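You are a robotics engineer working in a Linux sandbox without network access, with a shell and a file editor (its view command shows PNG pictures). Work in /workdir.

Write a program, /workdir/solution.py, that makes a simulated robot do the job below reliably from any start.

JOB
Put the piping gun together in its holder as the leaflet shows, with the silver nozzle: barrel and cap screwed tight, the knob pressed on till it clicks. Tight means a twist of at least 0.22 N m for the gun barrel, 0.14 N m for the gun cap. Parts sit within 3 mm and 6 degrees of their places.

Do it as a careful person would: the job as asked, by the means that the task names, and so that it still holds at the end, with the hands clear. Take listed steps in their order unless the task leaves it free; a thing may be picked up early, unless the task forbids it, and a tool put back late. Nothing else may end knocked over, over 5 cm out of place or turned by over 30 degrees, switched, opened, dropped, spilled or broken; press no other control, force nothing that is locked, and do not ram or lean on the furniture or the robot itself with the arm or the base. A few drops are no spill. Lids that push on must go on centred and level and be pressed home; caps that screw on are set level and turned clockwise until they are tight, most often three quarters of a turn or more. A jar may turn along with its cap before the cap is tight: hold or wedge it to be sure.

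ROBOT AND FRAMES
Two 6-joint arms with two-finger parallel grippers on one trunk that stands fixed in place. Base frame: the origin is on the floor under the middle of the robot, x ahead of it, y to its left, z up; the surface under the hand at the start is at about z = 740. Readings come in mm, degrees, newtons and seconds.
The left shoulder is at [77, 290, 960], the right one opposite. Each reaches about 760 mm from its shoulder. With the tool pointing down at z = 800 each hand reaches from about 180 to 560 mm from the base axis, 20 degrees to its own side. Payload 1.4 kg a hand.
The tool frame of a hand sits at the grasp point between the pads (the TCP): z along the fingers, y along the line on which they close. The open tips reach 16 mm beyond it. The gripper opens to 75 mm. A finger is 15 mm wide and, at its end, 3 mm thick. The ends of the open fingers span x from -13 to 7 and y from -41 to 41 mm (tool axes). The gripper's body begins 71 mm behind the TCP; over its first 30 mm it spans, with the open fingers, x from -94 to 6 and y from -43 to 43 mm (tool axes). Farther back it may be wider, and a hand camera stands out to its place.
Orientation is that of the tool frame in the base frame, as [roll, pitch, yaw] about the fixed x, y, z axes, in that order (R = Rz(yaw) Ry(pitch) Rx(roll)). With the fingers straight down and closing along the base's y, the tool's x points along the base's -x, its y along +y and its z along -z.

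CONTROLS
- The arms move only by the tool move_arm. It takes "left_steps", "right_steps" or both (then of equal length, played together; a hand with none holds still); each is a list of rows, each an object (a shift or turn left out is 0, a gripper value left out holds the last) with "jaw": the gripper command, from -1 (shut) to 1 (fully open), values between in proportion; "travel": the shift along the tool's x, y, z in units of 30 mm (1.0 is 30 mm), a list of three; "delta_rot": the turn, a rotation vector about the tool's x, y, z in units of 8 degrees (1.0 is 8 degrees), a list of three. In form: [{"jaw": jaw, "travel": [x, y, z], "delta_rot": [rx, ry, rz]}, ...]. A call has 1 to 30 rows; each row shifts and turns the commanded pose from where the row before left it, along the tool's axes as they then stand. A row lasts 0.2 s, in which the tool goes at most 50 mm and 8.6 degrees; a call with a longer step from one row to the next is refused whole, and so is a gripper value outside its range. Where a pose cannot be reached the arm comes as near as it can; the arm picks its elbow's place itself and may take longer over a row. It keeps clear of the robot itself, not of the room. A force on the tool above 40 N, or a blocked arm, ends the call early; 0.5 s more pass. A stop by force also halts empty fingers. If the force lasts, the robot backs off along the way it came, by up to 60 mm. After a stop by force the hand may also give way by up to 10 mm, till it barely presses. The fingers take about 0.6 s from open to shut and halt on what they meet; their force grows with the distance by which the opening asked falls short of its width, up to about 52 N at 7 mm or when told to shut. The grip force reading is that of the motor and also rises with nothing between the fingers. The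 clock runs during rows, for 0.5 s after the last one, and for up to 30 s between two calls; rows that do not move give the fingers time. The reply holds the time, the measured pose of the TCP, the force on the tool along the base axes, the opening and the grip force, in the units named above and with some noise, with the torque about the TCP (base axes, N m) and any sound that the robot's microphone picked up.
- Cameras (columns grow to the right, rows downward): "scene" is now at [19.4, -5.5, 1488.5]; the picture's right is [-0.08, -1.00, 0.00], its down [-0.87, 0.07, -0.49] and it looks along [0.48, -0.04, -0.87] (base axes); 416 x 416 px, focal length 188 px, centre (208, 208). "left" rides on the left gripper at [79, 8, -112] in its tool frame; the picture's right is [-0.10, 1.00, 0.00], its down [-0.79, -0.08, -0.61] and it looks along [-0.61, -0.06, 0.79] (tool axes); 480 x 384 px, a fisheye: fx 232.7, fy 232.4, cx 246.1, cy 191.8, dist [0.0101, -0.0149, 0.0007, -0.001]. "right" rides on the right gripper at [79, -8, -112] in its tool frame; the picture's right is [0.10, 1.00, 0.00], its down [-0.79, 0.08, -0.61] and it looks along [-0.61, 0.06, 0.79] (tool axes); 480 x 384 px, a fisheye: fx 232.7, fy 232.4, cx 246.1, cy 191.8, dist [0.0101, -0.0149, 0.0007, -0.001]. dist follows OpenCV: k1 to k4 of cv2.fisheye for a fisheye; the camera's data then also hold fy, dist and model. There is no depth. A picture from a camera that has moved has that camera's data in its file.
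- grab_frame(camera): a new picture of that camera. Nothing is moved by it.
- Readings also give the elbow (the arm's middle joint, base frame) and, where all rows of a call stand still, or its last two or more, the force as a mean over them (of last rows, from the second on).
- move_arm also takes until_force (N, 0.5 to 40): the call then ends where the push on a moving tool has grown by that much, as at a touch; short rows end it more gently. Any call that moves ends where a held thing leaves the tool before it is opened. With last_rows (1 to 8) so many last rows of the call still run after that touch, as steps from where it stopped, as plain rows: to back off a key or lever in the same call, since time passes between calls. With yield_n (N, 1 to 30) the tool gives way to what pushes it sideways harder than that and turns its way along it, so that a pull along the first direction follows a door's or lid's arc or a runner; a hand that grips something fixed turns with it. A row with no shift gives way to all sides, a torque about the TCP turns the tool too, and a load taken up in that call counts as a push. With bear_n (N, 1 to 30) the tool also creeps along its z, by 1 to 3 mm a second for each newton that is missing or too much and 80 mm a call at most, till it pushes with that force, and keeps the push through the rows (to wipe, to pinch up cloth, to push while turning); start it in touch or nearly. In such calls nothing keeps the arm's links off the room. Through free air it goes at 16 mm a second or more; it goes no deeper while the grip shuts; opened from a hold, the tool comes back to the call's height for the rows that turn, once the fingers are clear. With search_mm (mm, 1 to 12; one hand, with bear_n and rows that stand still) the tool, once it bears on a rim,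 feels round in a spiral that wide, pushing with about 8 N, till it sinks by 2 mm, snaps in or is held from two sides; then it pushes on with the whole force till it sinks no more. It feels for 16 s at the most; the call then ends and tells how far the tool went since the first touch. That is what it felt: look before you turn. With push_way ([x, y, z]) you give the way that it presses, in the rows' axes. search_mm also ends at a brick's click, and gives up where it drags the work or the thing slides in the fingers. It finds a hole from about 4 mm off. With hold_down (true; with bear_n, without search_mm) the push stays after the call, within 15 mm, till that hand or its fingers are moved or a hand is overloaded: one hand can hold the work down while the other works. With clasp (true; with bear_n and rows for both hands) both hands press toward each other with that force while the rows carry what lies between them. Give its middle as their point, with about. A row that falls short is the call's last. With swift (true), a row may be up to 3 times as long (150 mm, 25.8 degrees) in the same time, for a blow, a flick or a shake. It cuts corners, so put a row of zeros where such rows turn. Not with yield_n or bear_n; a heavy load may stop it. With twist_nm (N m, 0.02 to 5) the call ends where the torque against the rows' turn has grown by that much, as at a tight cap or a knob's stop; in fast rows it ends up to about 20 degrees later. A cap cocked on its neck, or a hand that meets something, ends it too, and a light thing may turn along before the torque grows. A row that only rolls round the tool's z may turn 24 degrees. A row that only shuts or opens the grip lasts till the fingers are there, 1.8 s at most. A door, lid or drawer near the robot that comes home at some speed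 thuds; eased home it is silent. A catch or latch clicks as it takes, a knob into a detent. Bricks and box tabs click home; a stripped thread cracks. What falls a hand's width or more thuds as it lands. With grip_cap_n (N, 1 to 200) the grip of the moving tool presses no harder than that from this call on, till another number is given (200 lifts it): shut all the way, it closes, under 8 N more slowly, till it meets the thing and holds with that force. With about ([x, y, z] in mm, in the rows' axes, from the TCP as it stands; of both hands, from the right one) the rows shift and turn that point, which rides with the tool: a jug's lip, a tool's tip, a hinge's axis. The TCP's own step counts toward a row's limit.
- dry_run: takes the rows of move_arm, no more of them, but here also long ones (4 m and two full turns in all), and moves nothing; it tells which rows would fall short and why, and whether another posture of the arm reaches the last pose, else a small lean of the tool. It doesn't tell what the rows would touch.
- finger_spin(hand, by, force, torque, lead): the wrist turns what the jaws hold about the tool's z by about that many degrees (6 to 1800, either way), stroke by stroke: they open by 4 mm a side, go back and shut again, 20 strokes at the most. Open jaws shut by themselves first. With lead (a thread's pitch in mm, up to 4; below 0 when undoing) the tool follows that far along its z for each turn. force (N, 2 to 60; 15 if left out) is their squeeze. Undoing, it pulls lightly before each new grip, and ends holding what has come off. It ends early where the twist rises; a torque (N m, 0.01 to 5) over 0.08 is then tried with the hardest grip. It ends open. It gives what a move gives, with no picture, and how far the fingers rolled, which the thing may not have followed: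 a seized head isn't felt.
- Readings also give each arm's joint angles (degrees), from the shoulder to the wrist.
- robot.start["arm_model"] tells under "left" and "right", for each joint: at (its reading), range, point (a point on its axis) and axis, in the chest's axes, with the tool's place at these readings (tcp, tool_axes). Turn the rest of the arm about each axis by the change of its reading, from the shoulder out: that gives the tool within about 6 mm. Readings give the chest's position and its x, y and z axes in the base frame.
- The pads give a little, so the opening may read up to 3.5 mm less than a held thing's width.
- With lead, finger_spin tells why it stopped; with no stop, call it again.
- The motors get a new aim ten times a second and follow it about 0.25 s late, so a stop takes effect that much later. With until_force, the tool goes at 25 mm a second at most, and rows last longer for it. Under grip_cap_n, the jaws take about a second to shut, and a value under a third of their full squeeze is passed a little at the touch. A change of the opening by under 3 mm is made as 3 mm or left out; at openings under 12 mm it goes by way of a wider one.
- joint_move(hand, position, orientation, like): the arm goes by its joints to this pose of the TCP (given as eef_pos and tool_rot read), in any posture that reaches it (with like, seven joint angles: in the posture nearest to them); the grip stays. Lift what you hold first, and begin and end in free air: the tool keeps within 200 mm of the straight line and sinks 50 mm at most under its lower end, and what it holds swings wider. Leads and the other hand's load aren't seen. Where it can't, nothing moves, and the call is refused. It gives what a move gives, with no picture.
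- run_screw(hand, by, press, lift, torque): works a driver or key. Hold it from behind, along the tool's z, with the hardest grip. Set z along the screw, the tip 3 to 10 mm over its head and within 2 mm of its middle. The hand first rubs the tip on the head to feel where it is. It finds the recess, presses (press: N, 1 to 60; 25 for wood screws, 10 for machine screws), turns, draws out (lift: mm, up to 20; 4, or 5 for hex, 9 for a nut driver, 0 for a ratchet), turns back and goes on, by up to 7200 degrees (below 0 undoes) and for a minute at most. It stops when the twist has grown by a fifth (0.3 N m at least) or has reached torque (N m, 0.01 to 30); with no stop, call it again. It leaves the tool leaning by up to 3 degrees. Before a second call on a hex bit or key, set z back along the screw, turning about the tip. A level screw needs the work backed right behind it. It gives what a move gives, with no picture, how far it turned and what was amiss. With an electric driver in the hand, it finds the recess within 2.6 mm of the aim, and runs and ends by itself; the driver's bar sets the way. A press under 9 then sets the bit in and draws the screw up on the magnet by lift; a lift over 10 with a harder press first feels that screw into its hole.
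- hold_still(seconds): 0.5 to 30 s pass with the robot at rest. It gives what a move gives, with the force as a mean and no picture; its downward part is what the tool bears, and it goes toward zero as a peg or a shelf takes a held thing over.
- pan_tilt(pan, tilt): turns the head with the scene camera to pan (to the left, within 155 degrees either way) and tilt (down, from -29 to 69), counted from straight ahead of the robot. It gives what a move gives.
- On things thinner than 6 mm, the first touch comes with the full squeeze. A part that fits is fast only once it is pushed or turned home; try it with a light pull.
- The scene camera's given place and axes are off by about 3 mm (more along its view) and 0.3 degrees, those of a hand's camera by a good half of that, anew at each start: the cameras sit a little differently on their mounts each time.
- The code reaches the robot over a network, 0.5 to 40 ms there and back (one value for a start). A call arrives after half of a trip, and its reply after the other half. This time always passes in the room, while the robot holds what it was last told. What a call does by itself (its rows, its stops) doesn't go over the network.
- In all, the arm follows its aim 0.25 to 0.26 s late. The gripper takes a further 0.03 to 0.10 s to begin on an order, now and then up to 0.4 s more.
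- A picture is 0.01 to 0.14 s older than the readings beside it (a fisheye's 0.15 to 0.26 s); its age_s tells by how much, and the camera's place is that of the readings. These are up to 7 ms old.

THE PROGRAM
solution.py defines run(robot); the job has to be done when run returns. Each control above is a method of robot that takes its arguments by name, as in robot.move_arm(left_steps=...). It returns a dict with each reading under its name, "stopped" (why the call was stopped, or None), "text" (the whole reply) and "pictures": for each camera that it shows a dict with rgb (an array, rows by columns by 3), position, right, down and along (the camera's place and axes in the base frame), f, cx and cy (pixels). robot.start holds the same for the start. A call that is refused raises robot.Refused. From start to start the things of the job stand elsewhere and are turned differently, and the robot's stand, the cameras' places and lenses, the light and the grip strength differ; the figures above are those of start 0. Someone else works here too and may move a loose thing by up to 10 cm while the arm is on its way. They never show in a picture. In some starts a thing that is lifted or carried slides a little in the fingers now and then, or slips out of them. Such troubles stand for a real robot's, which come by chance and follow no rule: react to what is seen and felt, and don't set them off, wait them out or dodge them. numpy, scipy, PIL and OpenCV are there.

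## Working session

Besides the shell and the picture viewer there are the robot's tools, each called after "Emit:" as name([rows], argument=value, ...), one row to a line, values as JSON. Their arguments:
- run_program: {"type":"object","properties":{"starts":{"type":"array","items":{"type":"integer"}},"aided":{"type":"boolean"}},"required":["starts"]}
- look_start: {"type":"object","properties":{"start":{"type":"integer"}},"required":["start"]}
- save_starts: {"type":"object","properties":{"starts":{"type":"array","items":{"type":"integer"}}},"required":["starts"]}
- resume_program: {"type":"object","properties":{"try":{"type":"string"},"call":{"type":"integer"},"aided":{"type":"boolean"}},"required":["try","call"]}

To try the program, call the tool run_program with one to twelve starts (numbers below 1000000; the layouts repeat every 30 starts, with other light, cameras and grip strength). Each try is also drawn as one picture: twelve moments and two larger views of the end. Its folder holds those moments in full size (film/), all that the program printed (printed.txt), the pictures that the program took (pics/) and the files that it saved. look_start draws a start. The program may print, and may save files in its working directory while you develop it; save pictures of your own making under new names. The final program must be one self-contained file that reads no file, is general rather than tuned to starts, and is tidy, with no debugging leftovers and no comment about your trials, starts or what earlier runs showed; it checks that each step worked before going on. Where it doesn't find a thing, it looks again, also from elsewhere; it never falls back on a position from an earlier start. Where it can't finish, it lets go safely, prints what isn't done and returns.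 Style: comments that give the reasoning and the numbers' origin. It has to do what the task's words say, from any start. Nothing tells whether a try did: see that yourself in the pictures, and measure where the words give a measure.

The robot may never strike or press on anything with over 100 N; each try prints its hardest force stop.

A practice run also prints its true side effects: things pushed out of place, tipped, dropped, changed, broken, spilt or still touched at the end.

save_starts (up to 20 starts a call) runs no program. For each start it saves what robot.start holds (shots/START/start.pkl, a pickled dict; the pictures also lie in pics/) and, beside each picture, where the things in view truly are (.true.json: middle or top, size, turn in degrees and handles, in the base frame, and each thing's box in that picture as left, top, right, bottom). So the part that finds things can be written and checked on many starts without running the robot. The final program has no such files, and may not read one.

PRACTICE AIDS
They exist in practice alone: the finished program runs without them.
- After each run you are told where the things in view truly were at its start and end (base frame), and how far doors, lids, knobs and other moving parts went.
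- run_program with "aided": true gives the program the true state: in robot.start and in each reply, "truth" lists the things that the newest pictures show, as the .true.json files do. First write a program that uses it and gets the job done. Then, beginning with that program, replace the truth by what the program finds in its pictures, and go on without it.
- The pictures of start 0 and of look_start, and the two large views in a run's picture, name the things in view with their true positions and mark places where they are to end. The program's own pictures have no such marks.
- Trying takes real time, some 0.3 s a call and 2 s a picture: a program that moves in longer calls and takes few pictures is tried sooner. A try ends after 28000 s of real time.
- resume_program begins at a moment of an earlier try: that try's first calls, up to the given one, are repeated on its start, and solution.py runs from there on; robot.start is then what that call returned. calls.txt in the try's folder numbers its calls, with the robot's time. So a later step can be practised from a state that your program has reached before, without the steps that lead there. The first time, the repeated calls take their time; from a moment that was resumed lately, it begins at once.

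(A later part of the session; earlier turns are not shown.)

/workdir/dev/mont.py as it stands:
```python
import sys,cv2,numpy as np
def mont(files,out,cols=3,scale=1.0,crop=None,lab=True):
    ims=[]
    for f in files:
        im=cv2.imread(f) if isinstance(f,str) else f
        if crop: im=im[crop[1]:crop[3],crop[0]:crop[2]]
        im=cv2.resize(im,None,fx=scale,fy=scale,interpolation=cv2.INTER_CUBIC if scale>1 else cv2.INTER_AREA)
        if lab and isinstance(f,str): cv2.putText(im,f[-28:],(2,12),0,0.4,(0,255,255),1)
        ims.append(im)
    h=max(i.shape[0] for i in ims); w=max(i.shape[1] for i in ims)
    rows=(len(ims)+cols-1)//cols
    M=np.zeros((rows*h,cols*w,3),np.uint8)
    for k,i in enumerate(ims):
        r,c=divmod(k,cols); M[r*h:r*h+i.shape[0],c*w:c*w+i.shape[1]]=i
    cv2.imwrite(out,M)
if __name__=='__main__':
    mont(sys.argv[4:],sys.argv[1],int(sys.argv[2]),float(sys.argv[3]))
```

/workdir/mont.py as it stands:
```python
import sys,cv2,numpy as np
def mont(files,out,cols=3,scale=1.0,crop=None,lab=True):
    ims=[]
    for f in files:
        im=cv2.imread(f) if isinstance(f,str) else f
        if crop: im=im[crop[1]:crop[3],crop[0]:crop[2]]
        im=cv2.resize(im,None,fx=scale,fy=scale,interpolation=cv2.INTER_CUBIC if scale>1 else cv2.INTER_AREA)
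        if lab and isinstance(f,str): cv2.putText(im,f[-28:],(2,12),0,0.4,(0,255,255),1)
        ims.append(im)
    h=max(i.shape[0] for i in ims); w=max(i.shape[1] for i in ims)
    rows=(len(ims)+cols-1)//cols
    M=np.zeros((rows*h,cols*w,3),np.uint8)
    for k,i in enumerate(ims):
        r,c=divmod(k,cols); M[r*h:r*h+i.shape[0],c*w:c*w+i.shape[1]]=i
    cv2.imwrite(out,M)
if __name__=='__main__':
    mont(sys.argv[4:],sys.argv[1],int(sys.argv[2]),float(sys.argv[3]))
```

```bash
cd /workdir; cat dev/vis0.py
```

```text
import sys;sys.path.insert(0,'/workdir/dev')
from core0 import *
def frame(R=np.eye(3),p=(0,0,0)):
    T=np.eye(4);T[:3,:3]=R;T[:3,3]=p;return T
def inv(T): return frame(T[:3,:3].T,-T[:3,:3].T@T[:3,3])
def apply(T,P): return np.asarray(P)@T[:3,:3].T+T[:3,3]
def shift(x): return frame(rvec(x[3:]),x[:3])
def unshift(T): return np.r_[T[:3,3],logr(T[:3,:3])]
def unit(v): return v/np.linalg.norm(v,axis=-1,keepdims=True)
def adj(T):
    R,p=T[:3,:3],T[:3,3];A=np.zeros((6,6));A[:3,:3]=A[3:,3:]=R;A[:3,3:]=np.cross(p,R.T).T*np.pi/180;return A
def mount(h):
    s=SIDE[h];al=unit(np.array([-.6088,-.0596*s,.7911]));ri=unit(np.cross(al,[0,0,1.]));ri*=np.sign(ri[1])
    return frame(np.c_[ri,np.cross(al,ri),al],[78.8,7.8*s,-112])
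FINGER=np.array([[7,0,16],[7,3,16],[-2,0,16],[-2,3,16],[7,7,-15],[7,24,-54],[7,24,-70],[7,0,-70],[-62,0,-64],[-62,24,-64],[-19,0,-3]],float)
class Picture:
    def __init__(s,d):
        s.d=d;s.rgb=d['rgb'].astype('f4');s.pose=frame(Ro.from_matrix(np.c_[d['right'],d['down'],d['along']]).as_matrix(),d['position'])
        s.k=d.get('dist');s.f=np.array([d['f'],d.get('fy',d['f'])]);s.c=np.array([d['cx'],d['cy']])-.5
        s.free=np.zeros(s.rgb.shape[:2],'u1');s.free[3:-3,3:-3]=1
        if s.k is not None:
            v,u=np.indices(s.free.shape);s.free[np.hypot(u-s.c[0],v-s.c[1])>238]=0
    def project(s,P):
        if s.k is None: return P[...,:2]/np.maximum(P[...,2:],1e-6)*s.f+s.c
        r=np.hypot(P[...,0],P[...,1])+1e-9;t=np.arctan2(r,P[...,2]);k=s.k;t2=t*t
        return P[...,:2]*(t*(1+t2*(k[0]+t2*(k[1]+t2*(k[2]+t2*k[3]))))/r)[...,None]*s.f+s.c
    def ray(s,uv):
        m=(np.asarray(uv,float)-s.c)/s.f
        if s.k is None: return unit(np.concatenate([m,np.ones_like(m[...,:1])],-1))
        d=np.linalg.norm(m,axis=-1,keepdims=True)+1e-9;t=d;k=s.k
        for _ in range(5): t2=t*t;t=d/(1+t2*(k[0]+t2*(k[1]+t2*(k[2]+t2*k[3]))))
        return np.concatenate([m/d*np.sin(t),np.cos(t)],-1)
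    def mask_hand(s,M,width,grow=3):
        m=np.zeros_like(s.free)
        for sg in(-1,1):
            P=(FINGER+[0,width/2,0])*[1,sg,1]
            P=(P[:,None]+np.linspace(0,1,5)[:,None,None,None]*(P[None]-P[:,None])).reshape(-1,3)
            cv2.fillConvexPoly(m,cv2.convexHull(np.round(s.project(apply(inv(M),P))).astype('i4')),1)
        m[262:]=1
        s.free[cv2.dilate(m,np.ones((2*grow+1,)*2,'u1'))>0]=0
    def sample(s,uv,img=None):
        return cv2.remap(s.rgb if img is None else img,uv[...,0].astype('f4'),uv[...,1].astype('f4'),cv2.INTER_CUBIC,borderMode=cv2.BORDER_REPLICATE)
    def isfree(s,uv):
        i=np.clip(np.round(uv).astype(int),0,np.array(s.free.shape[::-1])-1);return s.free[i[...,1],i[...,0]]>0
class Shape:
    def __init__(s,solid,lines=(),rings=(),flanks=(),step=2.0,counts=None):
        s.solid=solid;s.flanks=flanks;s.step=step;P=[];D=[];I=[];s.counts=[]
        F=[]
        for i,(a,b,*f) in enumerate(lines):
            a,b=np.array(a,float),np.array(b,float);n=counts[i] if counts else max(1,int(np.linalg.norm(b-a)/step));s.counts.append(n)
            t=(np.arange(n)+1)[:,None]/(n+1);P.append(a+t*(b-a));D.append(np.tile(unit(b-a),(n,1)));I+=[i]*n;F.append(np.tile(f[0] if f else np.zeros(3),(n,1)))
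        for i,(r,z,*c) in enumerate(rings,len(lines)):
            n=counts[i] if counts else max(12,int(2*np.pi*r/step));s.counts.append(n);a=np.arange(n)*2*np.pi/n
            P.append(np.c_[r*np.cos(a),r*np.sin(a),np.full(n,z)]+[*(c if len(c)==2 else(0,0)),0]);D.append(np.c_[-np.sin(a),np.cos(a),0*a]);I+=[i]*n;F.append(np.c_[np.cos(a),np.sin(a),0*a]*(c[0] if len(c)==1 else 0))
        s.n0=len(lines)+len(rings)
        for i,(r0,z0,r1,z1) in enumerate(flanks,s.n0): s.counts.append(counts[i] if counts else max(2,int(abs(z1-z0)/step)))
        s.P,s.D,s.I,s.F=np.vstack(P),np.vstack(D),np.array(I),np.vstack(F)
    def edges(s,eye):
        P,D,I=[s.P],[s.D],[np.where(((eye-s.P)*s.F).sum(1)<0,-1,s.I)]
        for i,(r0,z0,r1,z1) in enumerate(s.flanks,s.n0):
            c=(r0+(r1-r0)*(eye[2]-z0)/(z1-z0))/np.hypot(*eye[:2]);n=s.counts[i]
            for sg in(-1,1):
                a=np.arctan2(eye[1],eye[0])+sg*np.arccos(np.clip(c,-1,1));u=np.array([np.cos(a),np.sin(a),0])
                A,B=r0*u+[0,0,z0],r1*u+[0,0,z1];t=(np.arange(n)+1)[:,None]/(n+1)
                P.append(A+t*(B-A));D.append(np.tile(unit(B-A),(n,1)));I.append(np.full(n,i if abs(c)<1 else -1))
        return np.vstack(P),np.vstack(D),np.concatenate(I)
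def loop(pts,z): return [((*a,z),(*b,z)) for a,b in zip(pts,np.roll(pts,1,0))]
def rect(x,y): return np.array([(x,y),(-x,y),(-x,-y),(x,-y)])
def hexagon(af): a=np.arange(6)*np.pi/3;return af/np.sqrt(3)*np.c_[np.cos(a),np.sin(a)]
def hexr(P): x,y=np.abs(P[...,0]),np.abs(P[...,1]);return np.maximum(y,x*.866+y*.5)
def posts(pts,z0,z1): return [((*a,z0),(*a,z1)) for a in pts]
HG=dict(bx=40,by=45,bz=4,tx=36,ty=36,tz=58,uz=43,wx=33.7,wi=27.3,wy=34.7,afo=54,afi=50.1,cz=56,fz=49,hr=15.75,ey=67,ex=12,ez=4,bo=57,br=4.5,boz=6.5)
def plate(lines,z0,z1):
    L=[]
    for (a,b),o in lines:
        o=np.array([*o,0.]);L+=[((*a,z0),(*b,z0),o),((*a,z1),(*b,z1),-o)]
    return L
def holder(g,counts=None):
    bx,by,bz,tx,ty,tz,uz,wx,wi,wy,afo,afi,cz,fz,hr,ey,ex,ez,bo,br,boz=[g[k] for k in HG]
    def solid(P,e=.5):
        x,y,z=np.abs(P[...,0]),np.abs(P[...,1]),P[...,2]
        top=(x<tx-e)&(y<ty-e)&(z<tz-e)&(z>uz+e)&(np.hypot(x,y)>hr+e)&((z<fz-e)|(hexr(P)>afi/2+e+np.maximum(0,z-cz+e)))
        return top|(x<wx-e)&(y>wi+e)&(y<wy-e)&(z<uz+1)|(z<bz-e)&((x<bx-e)&(y<by-e)|(x<ex-e)&(y<ey-e))
    L=loop(rect(tx,ty),tz)+posts(rect(tx,ty),uz,tz)+loop(hexagon(afo),tz)+loop(hexagon(afi),cz)+posts(rect(wx,wy),bz,uz)+posts(rect(wx,wi),bz,uz)
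    for s in(-1,1):
        L+=[((s*tx,-ty,uz),(s*tx,ty,uz))]
        L+=plate([(((s*bx,-by),(s*bx,by)),(s,0)),(((ex,s*by),(bx,s*by)),(0,s)),(((-ex,s*by),(-bx,s*by)),(0,s))],0,bz)
        L+=plate([(((-ex,s*ey),(ex,s*ey)),(0,s)),(((ex,s*by),(ex,s*ey)),(1,0)),(((-ex,s*by),(-ex,s*ey)),(-1,0))],0,ez)
    return Shape(solid,L,[(hr,fz),(hr,uz),(br,boz,0,bo),(br,boz,0,-bo)],counts=counts)
MARCH=np.cumsum(np.linspace(1,3.5,60))
def visible(pic,T,shape,blockers=()):
    eye=inv(T)[:3,3];P,D,I=shape.edges(eye)
    ok=(I>=0)&pic.isfree(pic.project(apply(T,P)));j=np.flatnonzero(ok)
    Q=P[j,None]+unit(eye-P[j])[:,None]*MARCH[:,None]
    hid=shape.solid(Q).any(1)
    for sh,Tb in blockers: hid|=sh.solid(apply(inv(Tb)@T,Q)).any(1)
    j=j[~hid];return j,P[j],D[j],I[j]
def normals(pic,T,P,D):
    uv=pic.project(apply(T,P));t=unit(pic.project(apply(T,P+.2*D))-uv);return uv,t,t[:,::-1]*[1,-1]
def profiles(pic,uv,t,n,reach):
    s=np.arange(-reach-1,reach+1.01,.5)
    c=sum(pic.sample(uv[:,None]+n[:,None]*s[:,None]+t[:,None]*k) for k in(-1,0,1))/3
    g=np.sqrt(((c[:,2:]-c[:,:-2])**2).mean(-1));return s[1:-1],g
def match(pic,uv,t,n,reach):
    s,g=profiles(pic,uv,t,n,reach);a,b,c=g[:,:-2],g[:,1:-1],g[:,2:];s=s[1:-1]
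    sc=np.where((b>=a)&(b>c),np.sqrt(b)*np.exp(-(s/reach)**2),0);k=sc.argmax(1);i=np.arange(len(k))
    a,b,c=a[i,k],b[i,k],c[i,k];off=s[k]+.25*(a-c)/np.minimum(a-2*b+c,-1e-6)
    w=np.clip((b-3)/10,0,1)*(sc[i,k]>0)
    return np.where(w>0,off,0),w
def jac(pic,T,P,n):
    uv=pic.project(apply(T,P))
    return np.stack([((pic.project(apply(T@shift(e*.02),P))-uv)*n).sum(1)/.02 for e in np.eye(6)],1)
def coarse(pic,T,shape,reach,blockers=(),rolls=(0,)):
    g=cv2.GaussianBlur(pic.rgb,(0,0),1.2);gx,gy=cv2.Sobel(g,-1,1,0)/8,cv2.Sobel(g,-1,0,1)/8
    J=np.dstack([(gx*gx).mean(-1),(gx*gy).mean(-1),(gy*gy).mean(-1)]);J*=(pic.free/(J[...,0]+J[...,2]+9))[...,None]
    _,P,D,_=visible(pic,T,shape,blockers);d=np.arange(-reach,reach+1,2);S=np.stack(np.meshgrid(d,d),-1).reshape(-1,2);best=(-9,T)
    if len(P)<20:return T
    mid=apply(T,P.mean(0));ax=unit(mid)
    for ro in rolls:
        T1=frame(rvec(ax*ro))@T;uv,t,n=normals(pic,T1,P[::2],D[::2]);i=np.clip(np.round(uv[None]+S[:,None]).astype(int),0,np.array(J.shape[1::-1])-1)
        sc=(J[i[...,1],i[...,0]]*np.c_[n[:,0]**2-.35,2*n[:,0]*n[:,1],n[:,1]**2-.35]).sum(-1).mean(1);k=sc.argmax()
        if sc[k]>best[0]:
            to=pic.ray(pic.project(mid)+S[k]);best=(sc[k],frame(Ro.from_rotvec(np.cross(ax,to)).as_matrix())@T1)
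    return best[1]
def track(pic,T0,cov,shape,blockers=(),start=None,reaches=(6,4,3,2,2,1.5),sigma=1.0):
    T=T0 if start is None else start;W0=np.linalg.inv(cov)
    for reach in reaches:
        j,P,D,I=visible(pic,T,shape,blockers)
        if len(P)<8:return T0,np.zeros((6,6)),0,None
        uv,t,n=normals(pic,T,P,D);off,w=match(pic,uv,t,n,reach);J=jac(pic,T,P,n);x0=unshift(inv(T0)@T);x=np.zeros(6)
        for c in(reach,reach*.6,reach*.4,reach*.3):
            ww=w/(1+((off-J@x)/c)**2)**2/sigma**2;H=J.T*ww@J;x=np.linalg.solve(H+W0,J.T@(ww*off)-W0@x0)
        T=T@shift(x)
    r=off-J@x
    return T,H,np.mean(w*(np.abs(r)<.8)),dict(j=j,uv=uv+n*off[:,None],n=n,w=w,r=r,I=I)
def draw(pic,items,scale=3,box=None,gamma=.7):
    im=(255*(pic.rgb[...,::-1]/255)**gamma).astype('u1');im=cv2.resize(im,None,fx=scale,fy=scale,interpolation=cv2.INTER_CUBIC);U=[]
    for (sh,T,*bl),col in zip(items,[(0,255,0),(0,255,255),(255,0,0),(0,0,255)]*5):
        _,P,D,I=visible(pic,T,sh,bl[0] if bl else ());uv=(pic.project(apply(T,P))+.5)*scale-.5;U.append(uv)
        for u in uv:cv2.circle(im,tuple(np.round(u*16).astype(int)),12,col,-1,cv2.LINE_AA,4)
    if box:
        c=np.vstack(U).mean(0).astype(int) if len(np.vstack(U)) else np.array([240,100])*scale;b=int(box*scale);im=cv2.copyMakeBorder(im,b,b,b,b,0);im=im[c[1]+b//2:c[1]+b//2+b,c[0]+b//2:c[0]+b//2+b]
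    return im
def refine(build,g,V,fixed=(),iters=4,reaches=(3,2,2),key='T',prior=3.):
    """joint fit of shape numbers g over views (dicts with pic,T,T0,cov[,bl])"""
    g=dict(g);keys=[k for k in g if k not in fixed]
    for it in range(iters):
        sh=build(g);shs=[build({**g,k:g[k]+.05},sh.counts) for k in keys];A=np.eye(len(keys))/prior**2;b=np.zeros(len(keys));S=[]
        for v in V:
            pic=v['pic'];v['T'],v['info'],v['score'],m=track(pic,v['T0'],v['cov'],sh,v.get('bl',()),start=v['T'],reaches=reaches);T=v['T'];v['m']=m
            if m is None or v['score']<.3:continue
            eye=inv(T)[:3,3];P=sh.edges(eye)[0][m['j']];uv=pic.project(apply(T,P));n=m['n'];r=((m['uv']-uv)*n).sum(1);w=m['w']/(1+(r/.8)**2)**2
            G=np.stack([((pic.project(apply(T,s.edges(eye)[0][m['j']]))-uv)*n).sum(1)/.05 for s in shs],1);J=jac(pic,T,P,n);W0=np.linalg.inv(v['cov'])
            Hi=np.linalg.inv(J.T*w@J+W0);B=G.T*w@J;A+=G.T*w@G-B@Hi@B.T;b+=G.T@(w*r)-B@Hi@(J.T@(w*r)-W0@unshift(inv(v['T0'])@T));S.append(v['score'])
        d=np.linalg.solve(A,b)
        for k,x in zip(keys,d):g[k]+=1.3*x
        print(it,np.mean(S).round(3),len(S),{k:round(float(x),2) for k,x in g.items()},flush=True)
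    return g
def lathe(profile,rings,flanks,lines=(),counts=None,step=1.5,extra=None):
    g=np.zeros((600,140),'u1');cv2.fillPoly(g,[np.round((np.array(profile,float)+[0,2])*4*16).astype('i4')],1,shift=4)
    g=cv2.erode(g,np.ones((5,5),'u1'),borderType=cv2.BORDER_REPLICATE)>0
    def solid(P):
        i=np.clip(((P[...,2]+2)*4+.5).astype(int),0,599);j=np.minimum((np.hypot(P[...,0],P[...,1])*4+.5).astype(int),139);o=g[i,j]
        return o if extra is None else o&extra(P)
    return Shape(solid,lines,rings,flanks,step,counts)
G0=dict(collar=dict(af=49,h=24,ro=21.8,ri=20.6,zi=22.8,lz=4,lr=15.5),
 nozzle=dict(r=19.5,h=34,t=32,ri=12.3,r1=13.5,r0=6.5),
 barrel=dict(r=20,h=90,b0=1.5,b1=20,b2=79,b3=88.5,g0=30,g1=70,ri0=14,ri1=17.5,re=19),
 plunger=dict(r=17,ph=10,rr=5.3,h=135,o0=3.5,o1=6.5,rt=4.3,zt=134),
 cap=dict(r=25.5,h=18,rt=23.5,zc=16,ri=6,zi=15),
 sleeve=dict(r=11.5,h=22,ri=7,rb=6,zb=21),
 knob=dict(r=17,h=23,rt=14,zc=20,zs=11,rs=10.5))
def collar(g,counts=None):
    af,h,ro,ri,zi,lz,lr=g.values();H=hexagon(af)
    return lathe([(lr,0),(30,0),(30,h),(ro,h),(ri,zi),(ri,lz),(lr,lz)],[(ro,h,1),(ri,zi,-1),(lr,lz,1),(lr,0,-1)],[],loop(H,0)+loop(H,h)+posts(H,0,h),counts,extra=lambda P:hexr(P)<af/2-.5)
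def nozzle(g,counts=None):
    r,h,t,ri,r1,r0=g.values()
    return lathe([(r0-1.5,0),(r0,0),(r1,t),(r,t),(r,h),(ri,h)],[(r,h),(r,t,1),(ri,h)],[(r0,0,r1,t)],counts=counts)
def barrel(g,counts=None):
    r,h,b0,b1,b2,b3,g0,g1,ri0,ri1,re=g.values()
    return lathe([(ri0,0),(r,0),(r,h),(ri1,h),(ri1,4),(ri0,4)],[(re,0,-1),(re,h,-1),(r,b0,1),(r,b1),(r,b2),(r,b3,1),(ri0,0),(ri1,h)],[(r,b0,r,b3)],counts=counts)
def plunger(g,counts=None):
    r,ph,rr,h,o0,o1,rt,zt=g.values()
    return lathe([(0,0),(r,0),(r,ph),(rr,ph),(rr,h),(0,h)],[(r,0),(r,ph),(r,o0),(r,o1),(rt,h,-1)],[(r,0,r,ph),(rr,ph,rr,zt)],counts=counts)
def cap(g,counts=None):
    r,h,rt,zc,ri,zi=g.values()
    return lathe([(21,0),(r,0),(r,zc),(rt,h),(ri,h),(ri,zi),(21,zi)],[(r,0),(rt,h,-1),(ri,h)],[(r,0,r,zc)],counts=counts)
def sleeve(g,counts=None):
    r,h,ri,rb,zb=g.values()
    return lathe([(rb,0),(r,0),(r,h),(ri,h),(rb,zb)],[(r,0),(r,h),(ri,h,1),(rb,zb,-1)],[(r,0,r,h)],counts=counts,step=1)
def knob(g,counts=None):
    r,h,rt,zc,zs,rs=g.values()
    return lathe([(0,0),(rs,0),(rs,zs),(r,zs),(r,zc),(rt,h),(0,h)],[(rs,0),(r,zs),(r,zc),(rt,h)],[(r,zs,r,zc),(rs,0,rs,zs)],counts=counts,step=1)
BUILD=dict(collar=collar,nozzle=nozzle,barrel=barrel,plunger=plunger,cap=cap,sleeve=sleeve,knob=knob)
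TRUE=dict(collar='gun collar',nozzle='round nozzle',barrel='gun barrel',plunger='gun plunger',cap='gun cap',sleeve='dose sleeve',knob='gun knob')
SAG=np.array([0,.11,0,.44,.6,0]);PLAY=np.array([.13,.03,.02,0,.05,.06])
class Model:
    SD=np.array([.5,.5,.5,3,1,4, 12,8,4,.4,.5,.3, 1.5,1.5,1.5,.15,.15,.15])
    def __init__(s,h,M): s.h=h;s.M=M;s.x=np.zeros(18);s.x[10]=-.8;s.x[1]=.5;s.P=np.diag(s.SD**2)
    def base(s): B=frame(p=[60,300*SIDE[s.h],960]);return B@shift(s.x[6:12])@inv(B)
    def bend(s,q):
        p,R,P,A=fk(s.h,q,True);return s.x[:6]+SAG*(A*np.cross(p+R@[-40,0,-90]-P,[0,0,-1])).sum(1)/100
    def camera(s,q):
        p,R,P,A=fk(s.h,q+s.bend(q),True);T=frame(R,p)@s.M@shift(s.x[12:]);Rc=T[:3,:3]
        J=np.c_[np.r_[Rc.T@np.cross(A,T[:3,3]-P).T*np.pi/180,Rc.T@A.T],adj(inv(T)@frame(p=P[0])),np.eye(6)]
        N=J[:,:6]@np.diag(np.array([.06,.04,.04,.08,.08,.06])**2)@J[:,:6].T+np.diag([.05]*3+[.002]*3)
        return s.base()@T,J,N
    def update(s,q,Tc,info):
        x0=s.x.copy()
        for _ in range(3):
            T,J,N=s.camera(q);e=unshift(inv(T)@Tc)+J@(s.x-x0);K=s.P@J.T@np.linalg.inv(J@s.P@J.T+N+np.linalg.inv(info+1e-4*np.eye(6)));s.x=x0+K@e
        s.P=s.P-K@J@s.P
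```

```bash
cd /workdir; cat dev/e3.py; python -c "
import pickle
print(pickle.load(open('dev/g.pkl','rb')))
print(pickle.load(open('dev/G.pkl','rb')))
"; cat shots/0/pics/000_scene.true.json | head -c 2500; sed -n 1,80p runs/007_start0/printed.txt | cut -c1-220
```

```text
def run(robot):
    b=Bot(robot);h='right'
    def show(tag=''):
        r=b.r;print(tag,'t',r['t'],'p',pose(r,h)[0],'dp',pose(r,h)[0]-b.cmd[h][0],'dq',jq(r,h)-ik(h,*b.cmd[h]),'F',r[h+'_contact_force'],r[h+'_wrist_torque'],r[h+'_width'],r[h+'_grip_force'],r['stopped'])
    b.jmove('left',[230,500,1000],ori(45,10))
    R=ori(-10,20)
    b.jmove(h,[440,-60,950],R);b.jmove(h,[440,0,870],R,still=1);b.snap(h)
    # grip the holder's top plate from outside: a fixed thing to load the arm against
    b.jmove(h,[440,-22,850],R,jaw=-1,still=3);show()
    b.line(h,[440,-22,815],R,step=5,still=2);show()
    for i in range(8):
        b.line(h,b.cmd[h][0]-[0,0,3],R,still=2);show('down')
    b.line(h,[440,-22,850],R,still=2);show('up')
    b.line(h,[440,-22,780],R,step=5,until_force=5);show('until');print(b.r['text'][:300])
    b.line(h,*b.cmd[h],still=2);show('still')
    b.line(h,b.cmd[h][0]+[0,0,30],R,still=2);show('up30')
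    b.cmd[h]=pose(b.r,h)
    for i in range(25):
        v=np.random.default_rng(i).normal(size=6)*[3,3,0,1.2,1.2,2]*(i>8)
        b.line(h,np.array([440,-22,815-2.5*min(i,9)])+v[:3],rvec(v[3:])@R,still=3);show('r')
    b.line(h,[440,-22,850],R,still=2);show('up')
    b.save()
{'bx': np.float64(39.73884148796962), 'by': np.float64(44.74646497453291), 'bz': np.float64(3.7016905080905382), 'tx': np.float64(35.967389931309896), 'ty': np.float64(35.93468363685367), 'tz': np.float64(57.69706473074294), 'uz': np.float64(42.88291974998571), 'wx': np.float64(33.71379111696435), 'wi': np.float64(27.26159468363474), 'wy': np.float64(34.66269310686623), 'afo': np.float64(53.90765009188374), 'afi': np.float64(50.02651561156837), 'cz': np.float64(55.56354910022205), 'fz': np.float64(48.74437138181399), 'hr': np.float64(15.715972620794977), 'ey': np.float64(66.94503261559083), 'ex': np.float64(12.193665857276294), 'ez': np.float64(2.947129791947503), 'bo': 57, 'br': np.float64(4.459404251104033), 'boz': np.float64(6.375784660804752)}
{'collar': {'af': np.float64(49.06247933149699), 'h': np.float64(21.90610541775551), 'ro': np.float64(20.910242255074387), 'ri': np.float64(20.540968113277568), 'zi': np.float64(21.340106383494856), 'lz': np.float64(3.9314281160558533), 'lr': np.float64(15.052819328301366)}, 'nozzle': {'r': np.float64(19.50697517186753), 'h': np.float64(32.78574907573399), 't': np.float64(31.14021752837992), 'ri': np.float64(12.264308663341701), 'r1': np.float64(14.214812257596149), 'r0': np.float64(6.118115948281383)}, 'barrel': {'r': np.float64(20.154688755662576), 'h': np.float64(89.22165820641042), 'b0': np.float64(1.8337482930335778), 'b1': np.float64(19.790075437985674), 'b2': np.float64(77.3217144641294), 'b3': np.float64(87.17293866199874), 'g0': 30, 'g1': 70, 'ri0':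 np.float64(12.959401947337435), 'ri1': np.float64(18.922143091161182), 're': np.float64(19.267865397691832)}, 'plunger': {'r': np.float64(16.979504116461356), 'ph': np.float64(10.728463636231748), 'rr': np.float64(5.984871944271885), 'h': np.float64(133.08051919939746), 'o0': np.float64(4.672192669980022), 'o1': np.float64(8.150035936739052), 'rt': np.float64(4.69543176317955), 'zt': np.float64(134.00191442954886)}, 'cap': {'r': np.float64(25.852231766310595), 'h': np.float64(17.21563142308522), 'rt': np.float64(23.875426015763207), 'zc': np.float64(16.000047172471625), 'ri': np.float64(6.518918461508305), 'zi': 15}, 'sleeve': {'r': np.float64(11.24595508720584), 'h': np.float64(21.58352116467555), 'ri': np.float64(6.928953738493126), 'rb': np.float64(6.51119413713159), 'zb': np.float64(20.750494654935547)}, 'knob': {'r': np.float64(16.846666007591203), 'h': np.float64(22.19871221095248), 'rt': np.float64(13.949247350782707), 'zc': np.float64(19.099708433296183), 'zs': np.float64(9.175868490129329), 'rs': np.float64(12.253326439558059)}}
{"time_s": 0.0, "things": [{"name": "gun collar", "centre": [531.0, 153.0, 752.0], "size": [49.0, 57.0, 24.0], "yaw": -13.0, "tilt": 0, "foot_top_z": [740.0, 764.0], "box": [163, 186, 167, 196]}, {"name": "round nozzle", "centre": [599.0, 1.0, 757.0], "size": [39.0, 39.0, 34.0], "yaw": -54.0, "tilt": 0, "foot_top_z": [740.0, 774.0], "box": [194, 171, 202, 180]}, {"name": "gun plunger", "centre": [312.0, -96.0, 807.0], "size": [34.0, 34.0, 135.0], "yaw": -128.0, "tilt": 0, "foot_top_z": [740.0, 875.0], "box": [221, 216, 230, 235]}, {"name": "dose sleeve", "centre": [398.0, -134.0, 751.0], "size": [23.0, 23.0, 22.0], "yaw": -141.0, "tilt": 0, "foot_top_z": [740.0, 762.0], "box": [229, 208, 234, 215]}, {"name": "gun barrel", "centre": [290.0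, 85.0, 760.0], "size": [40.0, 40.0, 90.0], "yaw": -85.0, "tilt": 90, "foot_top_z": [740.0, 780.0], "box": [170, 231, 193, 245]}, {"name": "gun cap", "centre": [374.0, -243.0, 749.0], "size": [52.0, 52.0, 18.0], "yaw": 12.0, "tilt": 0, "foot_top_z": [740.0, 758.0], "box": [252, 210, 263, 221]}, {"name": "gun knob", "centre": [538.0, -53.0, 752.0], "size": [34.0, 34.0, 23.0], "yaw": -97.0, "tilt": 0, "foot_top_z": [740.0, 763.0], "box": [207, 183, 214, 190]}, {"name": "star nozzle", "centre": [425.0, 154.0, 762.0], "size": [39.0, 39.0, 34.0], "yaw": -90.0, "tilt": 0, "foot_top_z": [745.0, 779.0], "box": [160, 204, 168, 212]}, {"name": "nozzle block", "centre": [425.0, 190.0, 750.0], "size": [130.0, 56.0, 21.0], "yaw": -90.0, "tilt": 0, "foot_top_z": [740.0, 761.0], "box": [142, 204, 173, 219]}, {"name": "mill crank", "centre": [340.0, 490.0, 749.0], "size": [78.0, 18.0, 60.0], "yaw": 0.0, "tilt": 90, "foot_top_z": [740.0, 758.0], "box": [74, 226, 94, 245]}]} t 6.9 p [438.2 -21.9 845.7] dp [-1.8  0.1 -4.3] dq [ 0.22  0.4   0.26 -0.07  0.07  0.19] F [0.1, 0.4, -0.4] [-0.02, 0.0, -0.03] 0.0 36.9 None
 t 9.2 p [440.2 -20.7 818.6] dp [0.2 1.3 3.6] dq [ 0.12 -0.33 -0.22  0.35  0.07  0.19] F [-0.1, -0.8, 0.2] [-0.01, 0.02, -0.02] 0.0 36.3 None
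down t 10.4 p [440.3 -20.4 817.1] dp [0.3 1.6 5.1] dq [ 0.12 -0.48 -0.3   0.37  0.07  0.19] F [0.1, 0.3, 0.0] [-0.04, 0.0, -0.02] 0.0 36.9 None
down t 11.5 p [440.1 -21.1 812.6] dp [0.1 0.9 3.6] dq [ 0.12 -0.44 -0.06  0.3   0.07  0.19] F [-0.5, -0.3, -0.3] [0.03, 0.02, 0.02] 0.0 37.0 None
down t 12.7 p [440.3 -20.9 810.1] dp [0.3 1.1 4.1] dq [ 0.12 -0.41 -0.32  0.52  0.07  0.19] F [-0.5, -0.9, 0.2] [0.02, 0.04, 0.0] 0.0 36.7 None
down t 13.8 p [440.1 -21.3 806. ] dp [0.1 0.7 3. ] dq [ 0.12 -0.38 -0.06  0.24  0.07  0.19] F [0.2, -0.1, 0.2] [-0.03, 0.03, 0.02] 0.0 36.2 None
down t 15.0 p [439.8 -21.3 803.7] dp [-0.2  0.7  3.7] dq [ 0.12 -0.46 -0.1   0.35  0.07  0.19] F [-0.1, 0.0, 0.3] [-0.01, 0.01, -0.02] 0.0 37.2 None
down t 16.1 p [439.9 -21.2 803.4] dp [-0.1  0.8  6.4] dq [ 0.12 -0.64 -0.33  0.76  0.07  0.19] F [-0.8, -0.8, 2.2] [0.0, 0.03, 0.0] 0.0 36.2 None
down t 17.3 p [440.  -21.1 803.3] dp [0.  0.9 9.3] dq [ 0.12 -0.92 -0.55  1.27  0.07  0.19] F [-0.7, -0.6, 3.3] [-0.01, 0.02, -0.02] 0.0 36.5 None
down t 18.4 p [440.1 -21.2 803.2] dp [ 0.1  0.8 12.2] dq [ 0.12 -1.22 -0.76  1.77  0.07  0.19] F [-0.8, -0.7, 3.4] [-0.01, 0.0, -0.02] 0.0 36.3 None
up t 19.8 p [439.2 -22.9 846.7] dp [-0.8 -0.9 -3.3] dq [ 0.02  0.3   0.26 -0.17  0.07  0.09] F [0.5, -0.4, 0.0] [0.03, -0.01, 0.0] 0.0 36.4 None
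STOPPED stopped in row 13 (right hand): the force on the tool changed by as much as was asked; the commanded pose now lies on the row's line, as far along as the tool got
until t 22.8 p [439.7 -21.1 804.5] dp [-0.3  0.9 24.5] dq [ 0.12 -2.23 -1.96  4.39  0.07  0.09] F [-0.4, -0.2, -0.1] [0.02, -0.04, 0.0] 0.0 36.7 stopped in row 13 (right hand): the force on the tool changed by as much as
t: 22.8
left_eef_pos: [230.5, 499.7, 998.6]
left_tool_rot: [179.8, 9.8, -134.8]
left_contact_force: [-0.6, -0.9, -0.7]
left_wrist_torque: [0.01, 0.01, 0.03]
left_width: 75.0
left_grip_force: 0.1
left_joint angles: [-49.2, -1.5, 0.0, 100.9, 70.7, 89.5, -3.9]
left_elbow: [69.0, 309.9, 1224.1]
right_ee
still t 24.0 p [439.7 -21.1 804.4] dp [-0.3  0.9 24.4] dq [ 0.12 -2.23 -1.96  4.39  0.07  0.09] F [-1.5, -0.3, 0.6] [-0.06, 0.01, 0.01] 0.0 36.4 None
up30 t 25.1 p [438.5 -23.3 828. ] dp [-1.5 -1.3 18. ] dq [ 0.02 -1.36 -2.07  4.02  0.07  0.09] F [-0.3, 0.2, -1.0] [0.04, 0.0, 0.02] 0.0 36.5 None
r t 26.5 p [444.1 -18.5 825.8] dp [ 4.1  3.5 10.8] dq [-0.08 -0.63 -1.22  0.85 -0.23 -0.01] F [-0.8, 0.1, -0.2] [-0.03, -0.03, 0.03] 0.0 36.5 None
r t 27.8 p [443.  -19.5 822.6] dp [ 3.   2.5 10.1] dq [-0.08 -0.74 -0.95  0.79 -0.23 -0.01] F [0.1, 0.9, 0.1] [0.0, -0.03, 0.0] 0.0 36.3 None
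r t 29.2 p [442.7 -19.7 819.7] dp [2.7 2.3 9.7] dq [-0.08 -0.86 -0.67  0.62 -0.23 -0.01] F [-0.9, -0.1, 0.8] [-0.02, 0.02, -0.01] 0.0 36.6 None
r t 30.5 p [442.5 -19.6 817.7] dp [ 2.5  2.4 10.2] dq [ 0.02 -0.88 -0.79  0.76 -0.23 -0.01] F [-0.1, 0.7, 0.9] [-0.03, 0.01, -0.02] 0.0 36.7 None
r t 31.9 p [442.2 -19.5 815.7] dp [ 2.2  2.5 10.7] dq [ 0.02 -1.   -0.8   0.89 -0.23 -0.01] F [-0.1, 0.1, 0.3] [0.0, -0.02, 0.01] 0.0 36.3 None
r t 33.2 p [442.5 -19.6 812.4] dp [2.5 2.4 9.9] dq [ 0.02 -0.83 -0.8   0.92 -0.23 -0.01] F [-0.1, -0.9, 0.0] [-0.06, -0.02, -0.04] 0.0 36.6 None
r t 34.6 p [441.7 -19.5 808.6] dp [1.7 2.5 8.6] dq [ 0.02 -0.86 -0.4   0.45 -0.13 -0.01] F [0.9, 0.4, -0.4] [-0.02, 0.0, 0.0] 0.0 36.2 None
r t 35.9 p [442.3 -19.1 807.3] dp [2.3 2.9 9.8] dq [ 0.02 -1.09 -0.39  0.38 -0.13 -0.01] F [0.4, 0.0, 1.3] [-0.02, 0.0, -0.01] 0.0 36.8 None
r t 37.3 p [441.7 -20.3 803.8] dp [1.7 1.7 8.8] dq [ 0.02 -1.13 -0.18  0.4  -0.13 -0.01] F [-0.6, 0.0, 0.6] [0.02, 0.02, 0.01] 0.0 36.8 None
r t 38.6 p [439.9 -19.4 801.9] dp [2.31 1.87 9.4 ] dq [-0.01 -1.35  0.21 -0.21  0.05 -0.29] F [-1.7, -0.6, 0.2] [-0.03, -0.04, 0.02] 0.0 36.5 None
r t 40.0 p [439.4 -19.3 801.7] dp [2.71 4.88 9.2 ] dq [-0.09 -0.84 -0.56  0.29 -0.9   0.13] F [1.1, 1.2, 2.6] [0.02, 0.03, 0.02] 0.0 36.4 None
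r t 41.3 p [440.4 -17.  802. ] dp [0.3  0.92 9.5 ] dq [-0.06 -1.47  0.43  0.13 -0.41 -0.18] F [-0.2, -0.9, 0.4] [0.01, 0.05, 0.03] 0.0 36.7 None
r t 42.7 p [440.  -15.6 800.9] dp [0.02 3.26 8.4 ] dq [ 0.35 -1.28  0.36 -0.11  0.13 -0.12] F [-1.0, -1.3, 0.7] [0.01, -0.01, -0.01] 0.0 36.2 None
r t 44.0 p [441.2 -17.9 800.8] dp [-4.28 13.33  8.3 ] dq [ 0.93 -0.81 -0.43  0.26 -1.76  0.54] F [-1.8, 2.2, 0.8] [0.0, -0.04, 0.0] 0.0 36.6 None
r t 45.4 p [441.2 -18.2 801.8] dp [-0.89  6.74  9.3 ] dq [ 0.18 -1.09 -0.38  0.46 -1.45  0.5 ] F [-0.9, -0.6, -0.1] [0.07, 0.01, -0.02] 0.0 36.6 None
r t 46.7 p [441.1 -18.6 801.3] dp [5.39 6.21 8.8 ] dq [ 0.26 -0.68 -0.69 -0.32  0.13  0.08] F [1.7, 1.7, 1.4] [-0.03, 0.01, -0.01] 0.0 36.6 None
r t 48.1 p [440.1 -17.5 801.8] dp [1.88 2.61 9.3 ] dq [ 0.14 -1.01 -0.3   0.34  0.16 -0.3 ] F [-0.9, -1.1, 0.8] [-0.05, 0.01, 0.03] 0.0 36.7 None
r t 49.4 p [441.8 -17.3 801.4] dp [-1.5   3.68  8.9 ] dq [ 0.11 -0.7  -1.09  1.81 -1.03  0.18] F [-0.1, 0.7, 1.4] [0.02, 0.0, -0.03] 0.0 36.7 None
r t 50.8 p [441.5 -19.7 802.3] dp [2.8  5.69 9.8 ] dq [ 0.23 -1.2  -0.17 -0.32 -0.23  0.38] F [-0.9, 0.6, 0.5] [0.02, -0.03, -0.02] 0.0 37.1 None
r t 52.1 p [441.2 -17.  802.4] dp [2.31 2.02 9.9 ] dq [-0.15 -1.29  0.02  0.09 -0.56 -0.48] F [0.0, 0.2, 1.6] [0.01, -0.03, 0.01] 0.0 36.7 None
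r t 53.5 p [441.6 -17.5 802.1] dp [2.68 0.89 9.6 ] dq [-0.02 -0.81 -0.89  1.19  0.18  0.03] F [0.5, 0.4, 1.6] [-0.02, -0.01, -0.03] 0.0 36.2 None
r t 54.8 p [442.3 -16.3 800.8] dp [1.22 1.17 8.3 ] dq [ 0.09 -0.79 -0.67  1.08  0.15 -0.33] F [-0.8, 1.1, 1.8] [-0.02, -0.03, -0.04] 0.0 37.0 None
r t 56.2 p [439.7 -19.7 802.5] dp [ 3.89  5.91 10.  ] dq [ 0.18 -0.91 -0.53 -0.11 -0.43 -0.08] F [-1.3, -0.6, 0.3] [0.06, -0.05, -0.02] 0.0 36.3 None
r t 57.5 p [440.  -18.9 803.1] dp [-1.66  2.45 10.6 ] dq [ 0.03 -1.67  0.48  0.28 -1.1  -0.33] F [-1.1, -1.6, 1.3] [0.05, 0.01, 0.01] 0.0 36.7 None
r t 58.9 p [442.  -19.2 802.1] dp [-2.05  1.77  9.6 ] dq [ 0.35 -0.98 -0.58  1.66 -0.04 -0.12] F [-0.8, 0.7, 1.9] [-0.06, 0.01, -0.01] 0.0 36.3 None
up t 60.2 p [439.2 -20.2 852. ] dp [-0.8  1.8  2. ] dq [ 0.32 -0.3   0.06 -0.07  0.17  0.19] F [0.1, 0.7, 0.5] [0.02, -0.01, 0.03] 0.0 36.6 None
```

View /workdir/start0/pics/000_scene.png

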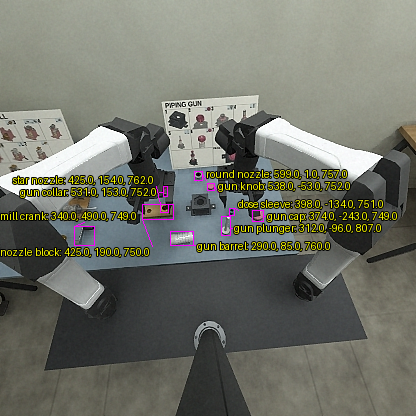

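```bash
cd /workdir; cat dev/cal8.py | head -60; python - <<'E'
import pickle
s=pickle.load(open('shots/0/start.pkl','rb'))
print(s.keys())
p=s['pictures']['left'];print({k:v for k,v in p.items() if k!='rgb'})
print(s['arm_model']['left'])
E
```

```text
from vis0 import *
from mont import mont
ALL=pickle.load(open('dev/ALL.pkl','rb'));HS=holder(pickle.load(open('dev/g.pkl','rb')));G={};ims=[]
for name,build in BUILD.items():
    V=[];sh=build(G0[name])
    for v in ALL:
        t=v['T'][TRUE[name]];c=np.array(t['centre']);R=rvec([0,0,t['yaw']])
        cands=[frame(R,[c[0],c[1],740])]
        if name=='collar':cands=[frame(rvec([0,0,t['yaw']+a]),[c[0],c[1],740]) for a in(30,)]
        if name=='barrel':cands=[frame(rvec([0,0,t['yaw']+a])@rvec([0,90,0]),c)@frame(p=[0,0,-45]) for a in(0,180)]
        best=None
        for W in cands:
            T0=inv(v['Tc'])@W;dist=np.linalg.norm(T0[:3,3])
            if dist>(260 if name in('plunger','barrel','nozzle') else 210):continue
            bl=[(HS,inv(v['Tc'])@v['H'])];j=visible(v['pic'],T0,sh,bl)[0]
            if len(j)<.35*len(sh.P):continue
            cov=np.diag(np.array([1.2,1.2,.6,.2,.2,.5])**2) if name!='barrel' else np.diag(np.array([.6,1.2,1.2,.5,.2,.2])**2)
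            T,info,sc,m=track(v['pic'],T0,cov*(1 if name!='collar' else 4),sh,bl,reaches=(4,3,2,2))
            if best is None or sc>best['score']:best=dict(pic=v['pic'],T=T,T0=T0,cov=cov,bl=bl,score=sc,dist=dist,k=[id(W) for W in cands].index(id(W)))
        if best:V.append(best)
    print(name,len(V),np.round([v['score'] for v in V[:20]],2),[v['k'] for v in V[:20]] if name=='barrel' else '')
    import io,contextlib
    with contextlib.redirect_stdout(io.StringIO()) as o: G[name]=refine(build,G0[name],V,fixed=('g0','g1','zi') if name in('barrel','cap') else (),iters=8,prior=.4)
    print(o.getvalue().splitlines()[-1]);print('  offs',np.mean([unshift(inv(v['T0'])@v['T']) for v in V],0))
    V.sort(key=lambda v:v['dist']);sh=build(G[name])
    ims+=[draw(v['pic'],[(sh,v['T'],v['bl'])],*((4,100) if name not in('barrel','plunger') else (2,200))) for v in V[:2]]
pickle.dump(G,open('dev/G.pkl','wb'));mont(ims,'v/a.png',4)
dict_keys(['stopped', 'text', 't', 'left_eef_pos', 'left_tool_rot', 'left_contact_force', 'left_wrist_torque', 'left_width', 'left_grip_force', 'left_joint angles', 'left_elbow', 'right_eef_pos', 'right_tool_rot', 'right_contact_force', 'right_wrist_torque', 'right_width', 'right_grip_force', 'right_joint angles', 'right_elbow', 'chest position', 'chest axes', 'head pan, tilt', 'pictures', 'arm_model'])
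{'position': array([ 225.7,  144.1, 1092.4]), 'right': array([ 0.0985,  0.9952, -0.003 ]), 'down': array([ 0.7882, -0.0762,  0.6108]), 'along': array([ 0.6076, -0.0625, -0.7918]), 'f': 232.7, 'cx': 246.1, 'cy': 191.8, 'fy': 232.4, 'dist': array([ 0.0101, -0.0149,  0.0007, -0.001 ]), 'model': 'fisheye', 'age_s': 0.232}
{'at': [29.44, 13.02, 0.0, 90.25, 76.81, 89.77, 29.35], 'range': [[-148.0, 173.0], [-88.0, 118.0], [0.0, 0.0], [2.0, 175.0], [-88.0, 88.0], [2.0, 178.0], [-118.0, 118.0]], 'point': [[60.0, 300.0, -40.9], [77.4, 290.1, 0.0], [77.4, 290.1, 0.0], [129.2, 260.9, 257.2], [348.9, 136.9, 259.4], [383.2, 117.6, 185.3], [348.7, 136.9, 150.1]], 'axis': [[0.0, 0.0, -1.0], [0.4916, 0.8708, 0.0], [0.0, 0.0, 0.0], [0.4916, 0.8708, 0.0], [0.4916, 0.8708, 0.0], [0.8708, -0.4916, -0.0014], [0.0033, 0.0029, 1.0]], 'slides': [False, False, False, False, False, False, False], 'tcp': [304.2, 136.6, 19.2], 'tool_axes': [[-1.0, 0.0016, 0.0033], [0.0016, 1.0, -0.0029], [-0.0033, -0.0029, -1.0]]}
```

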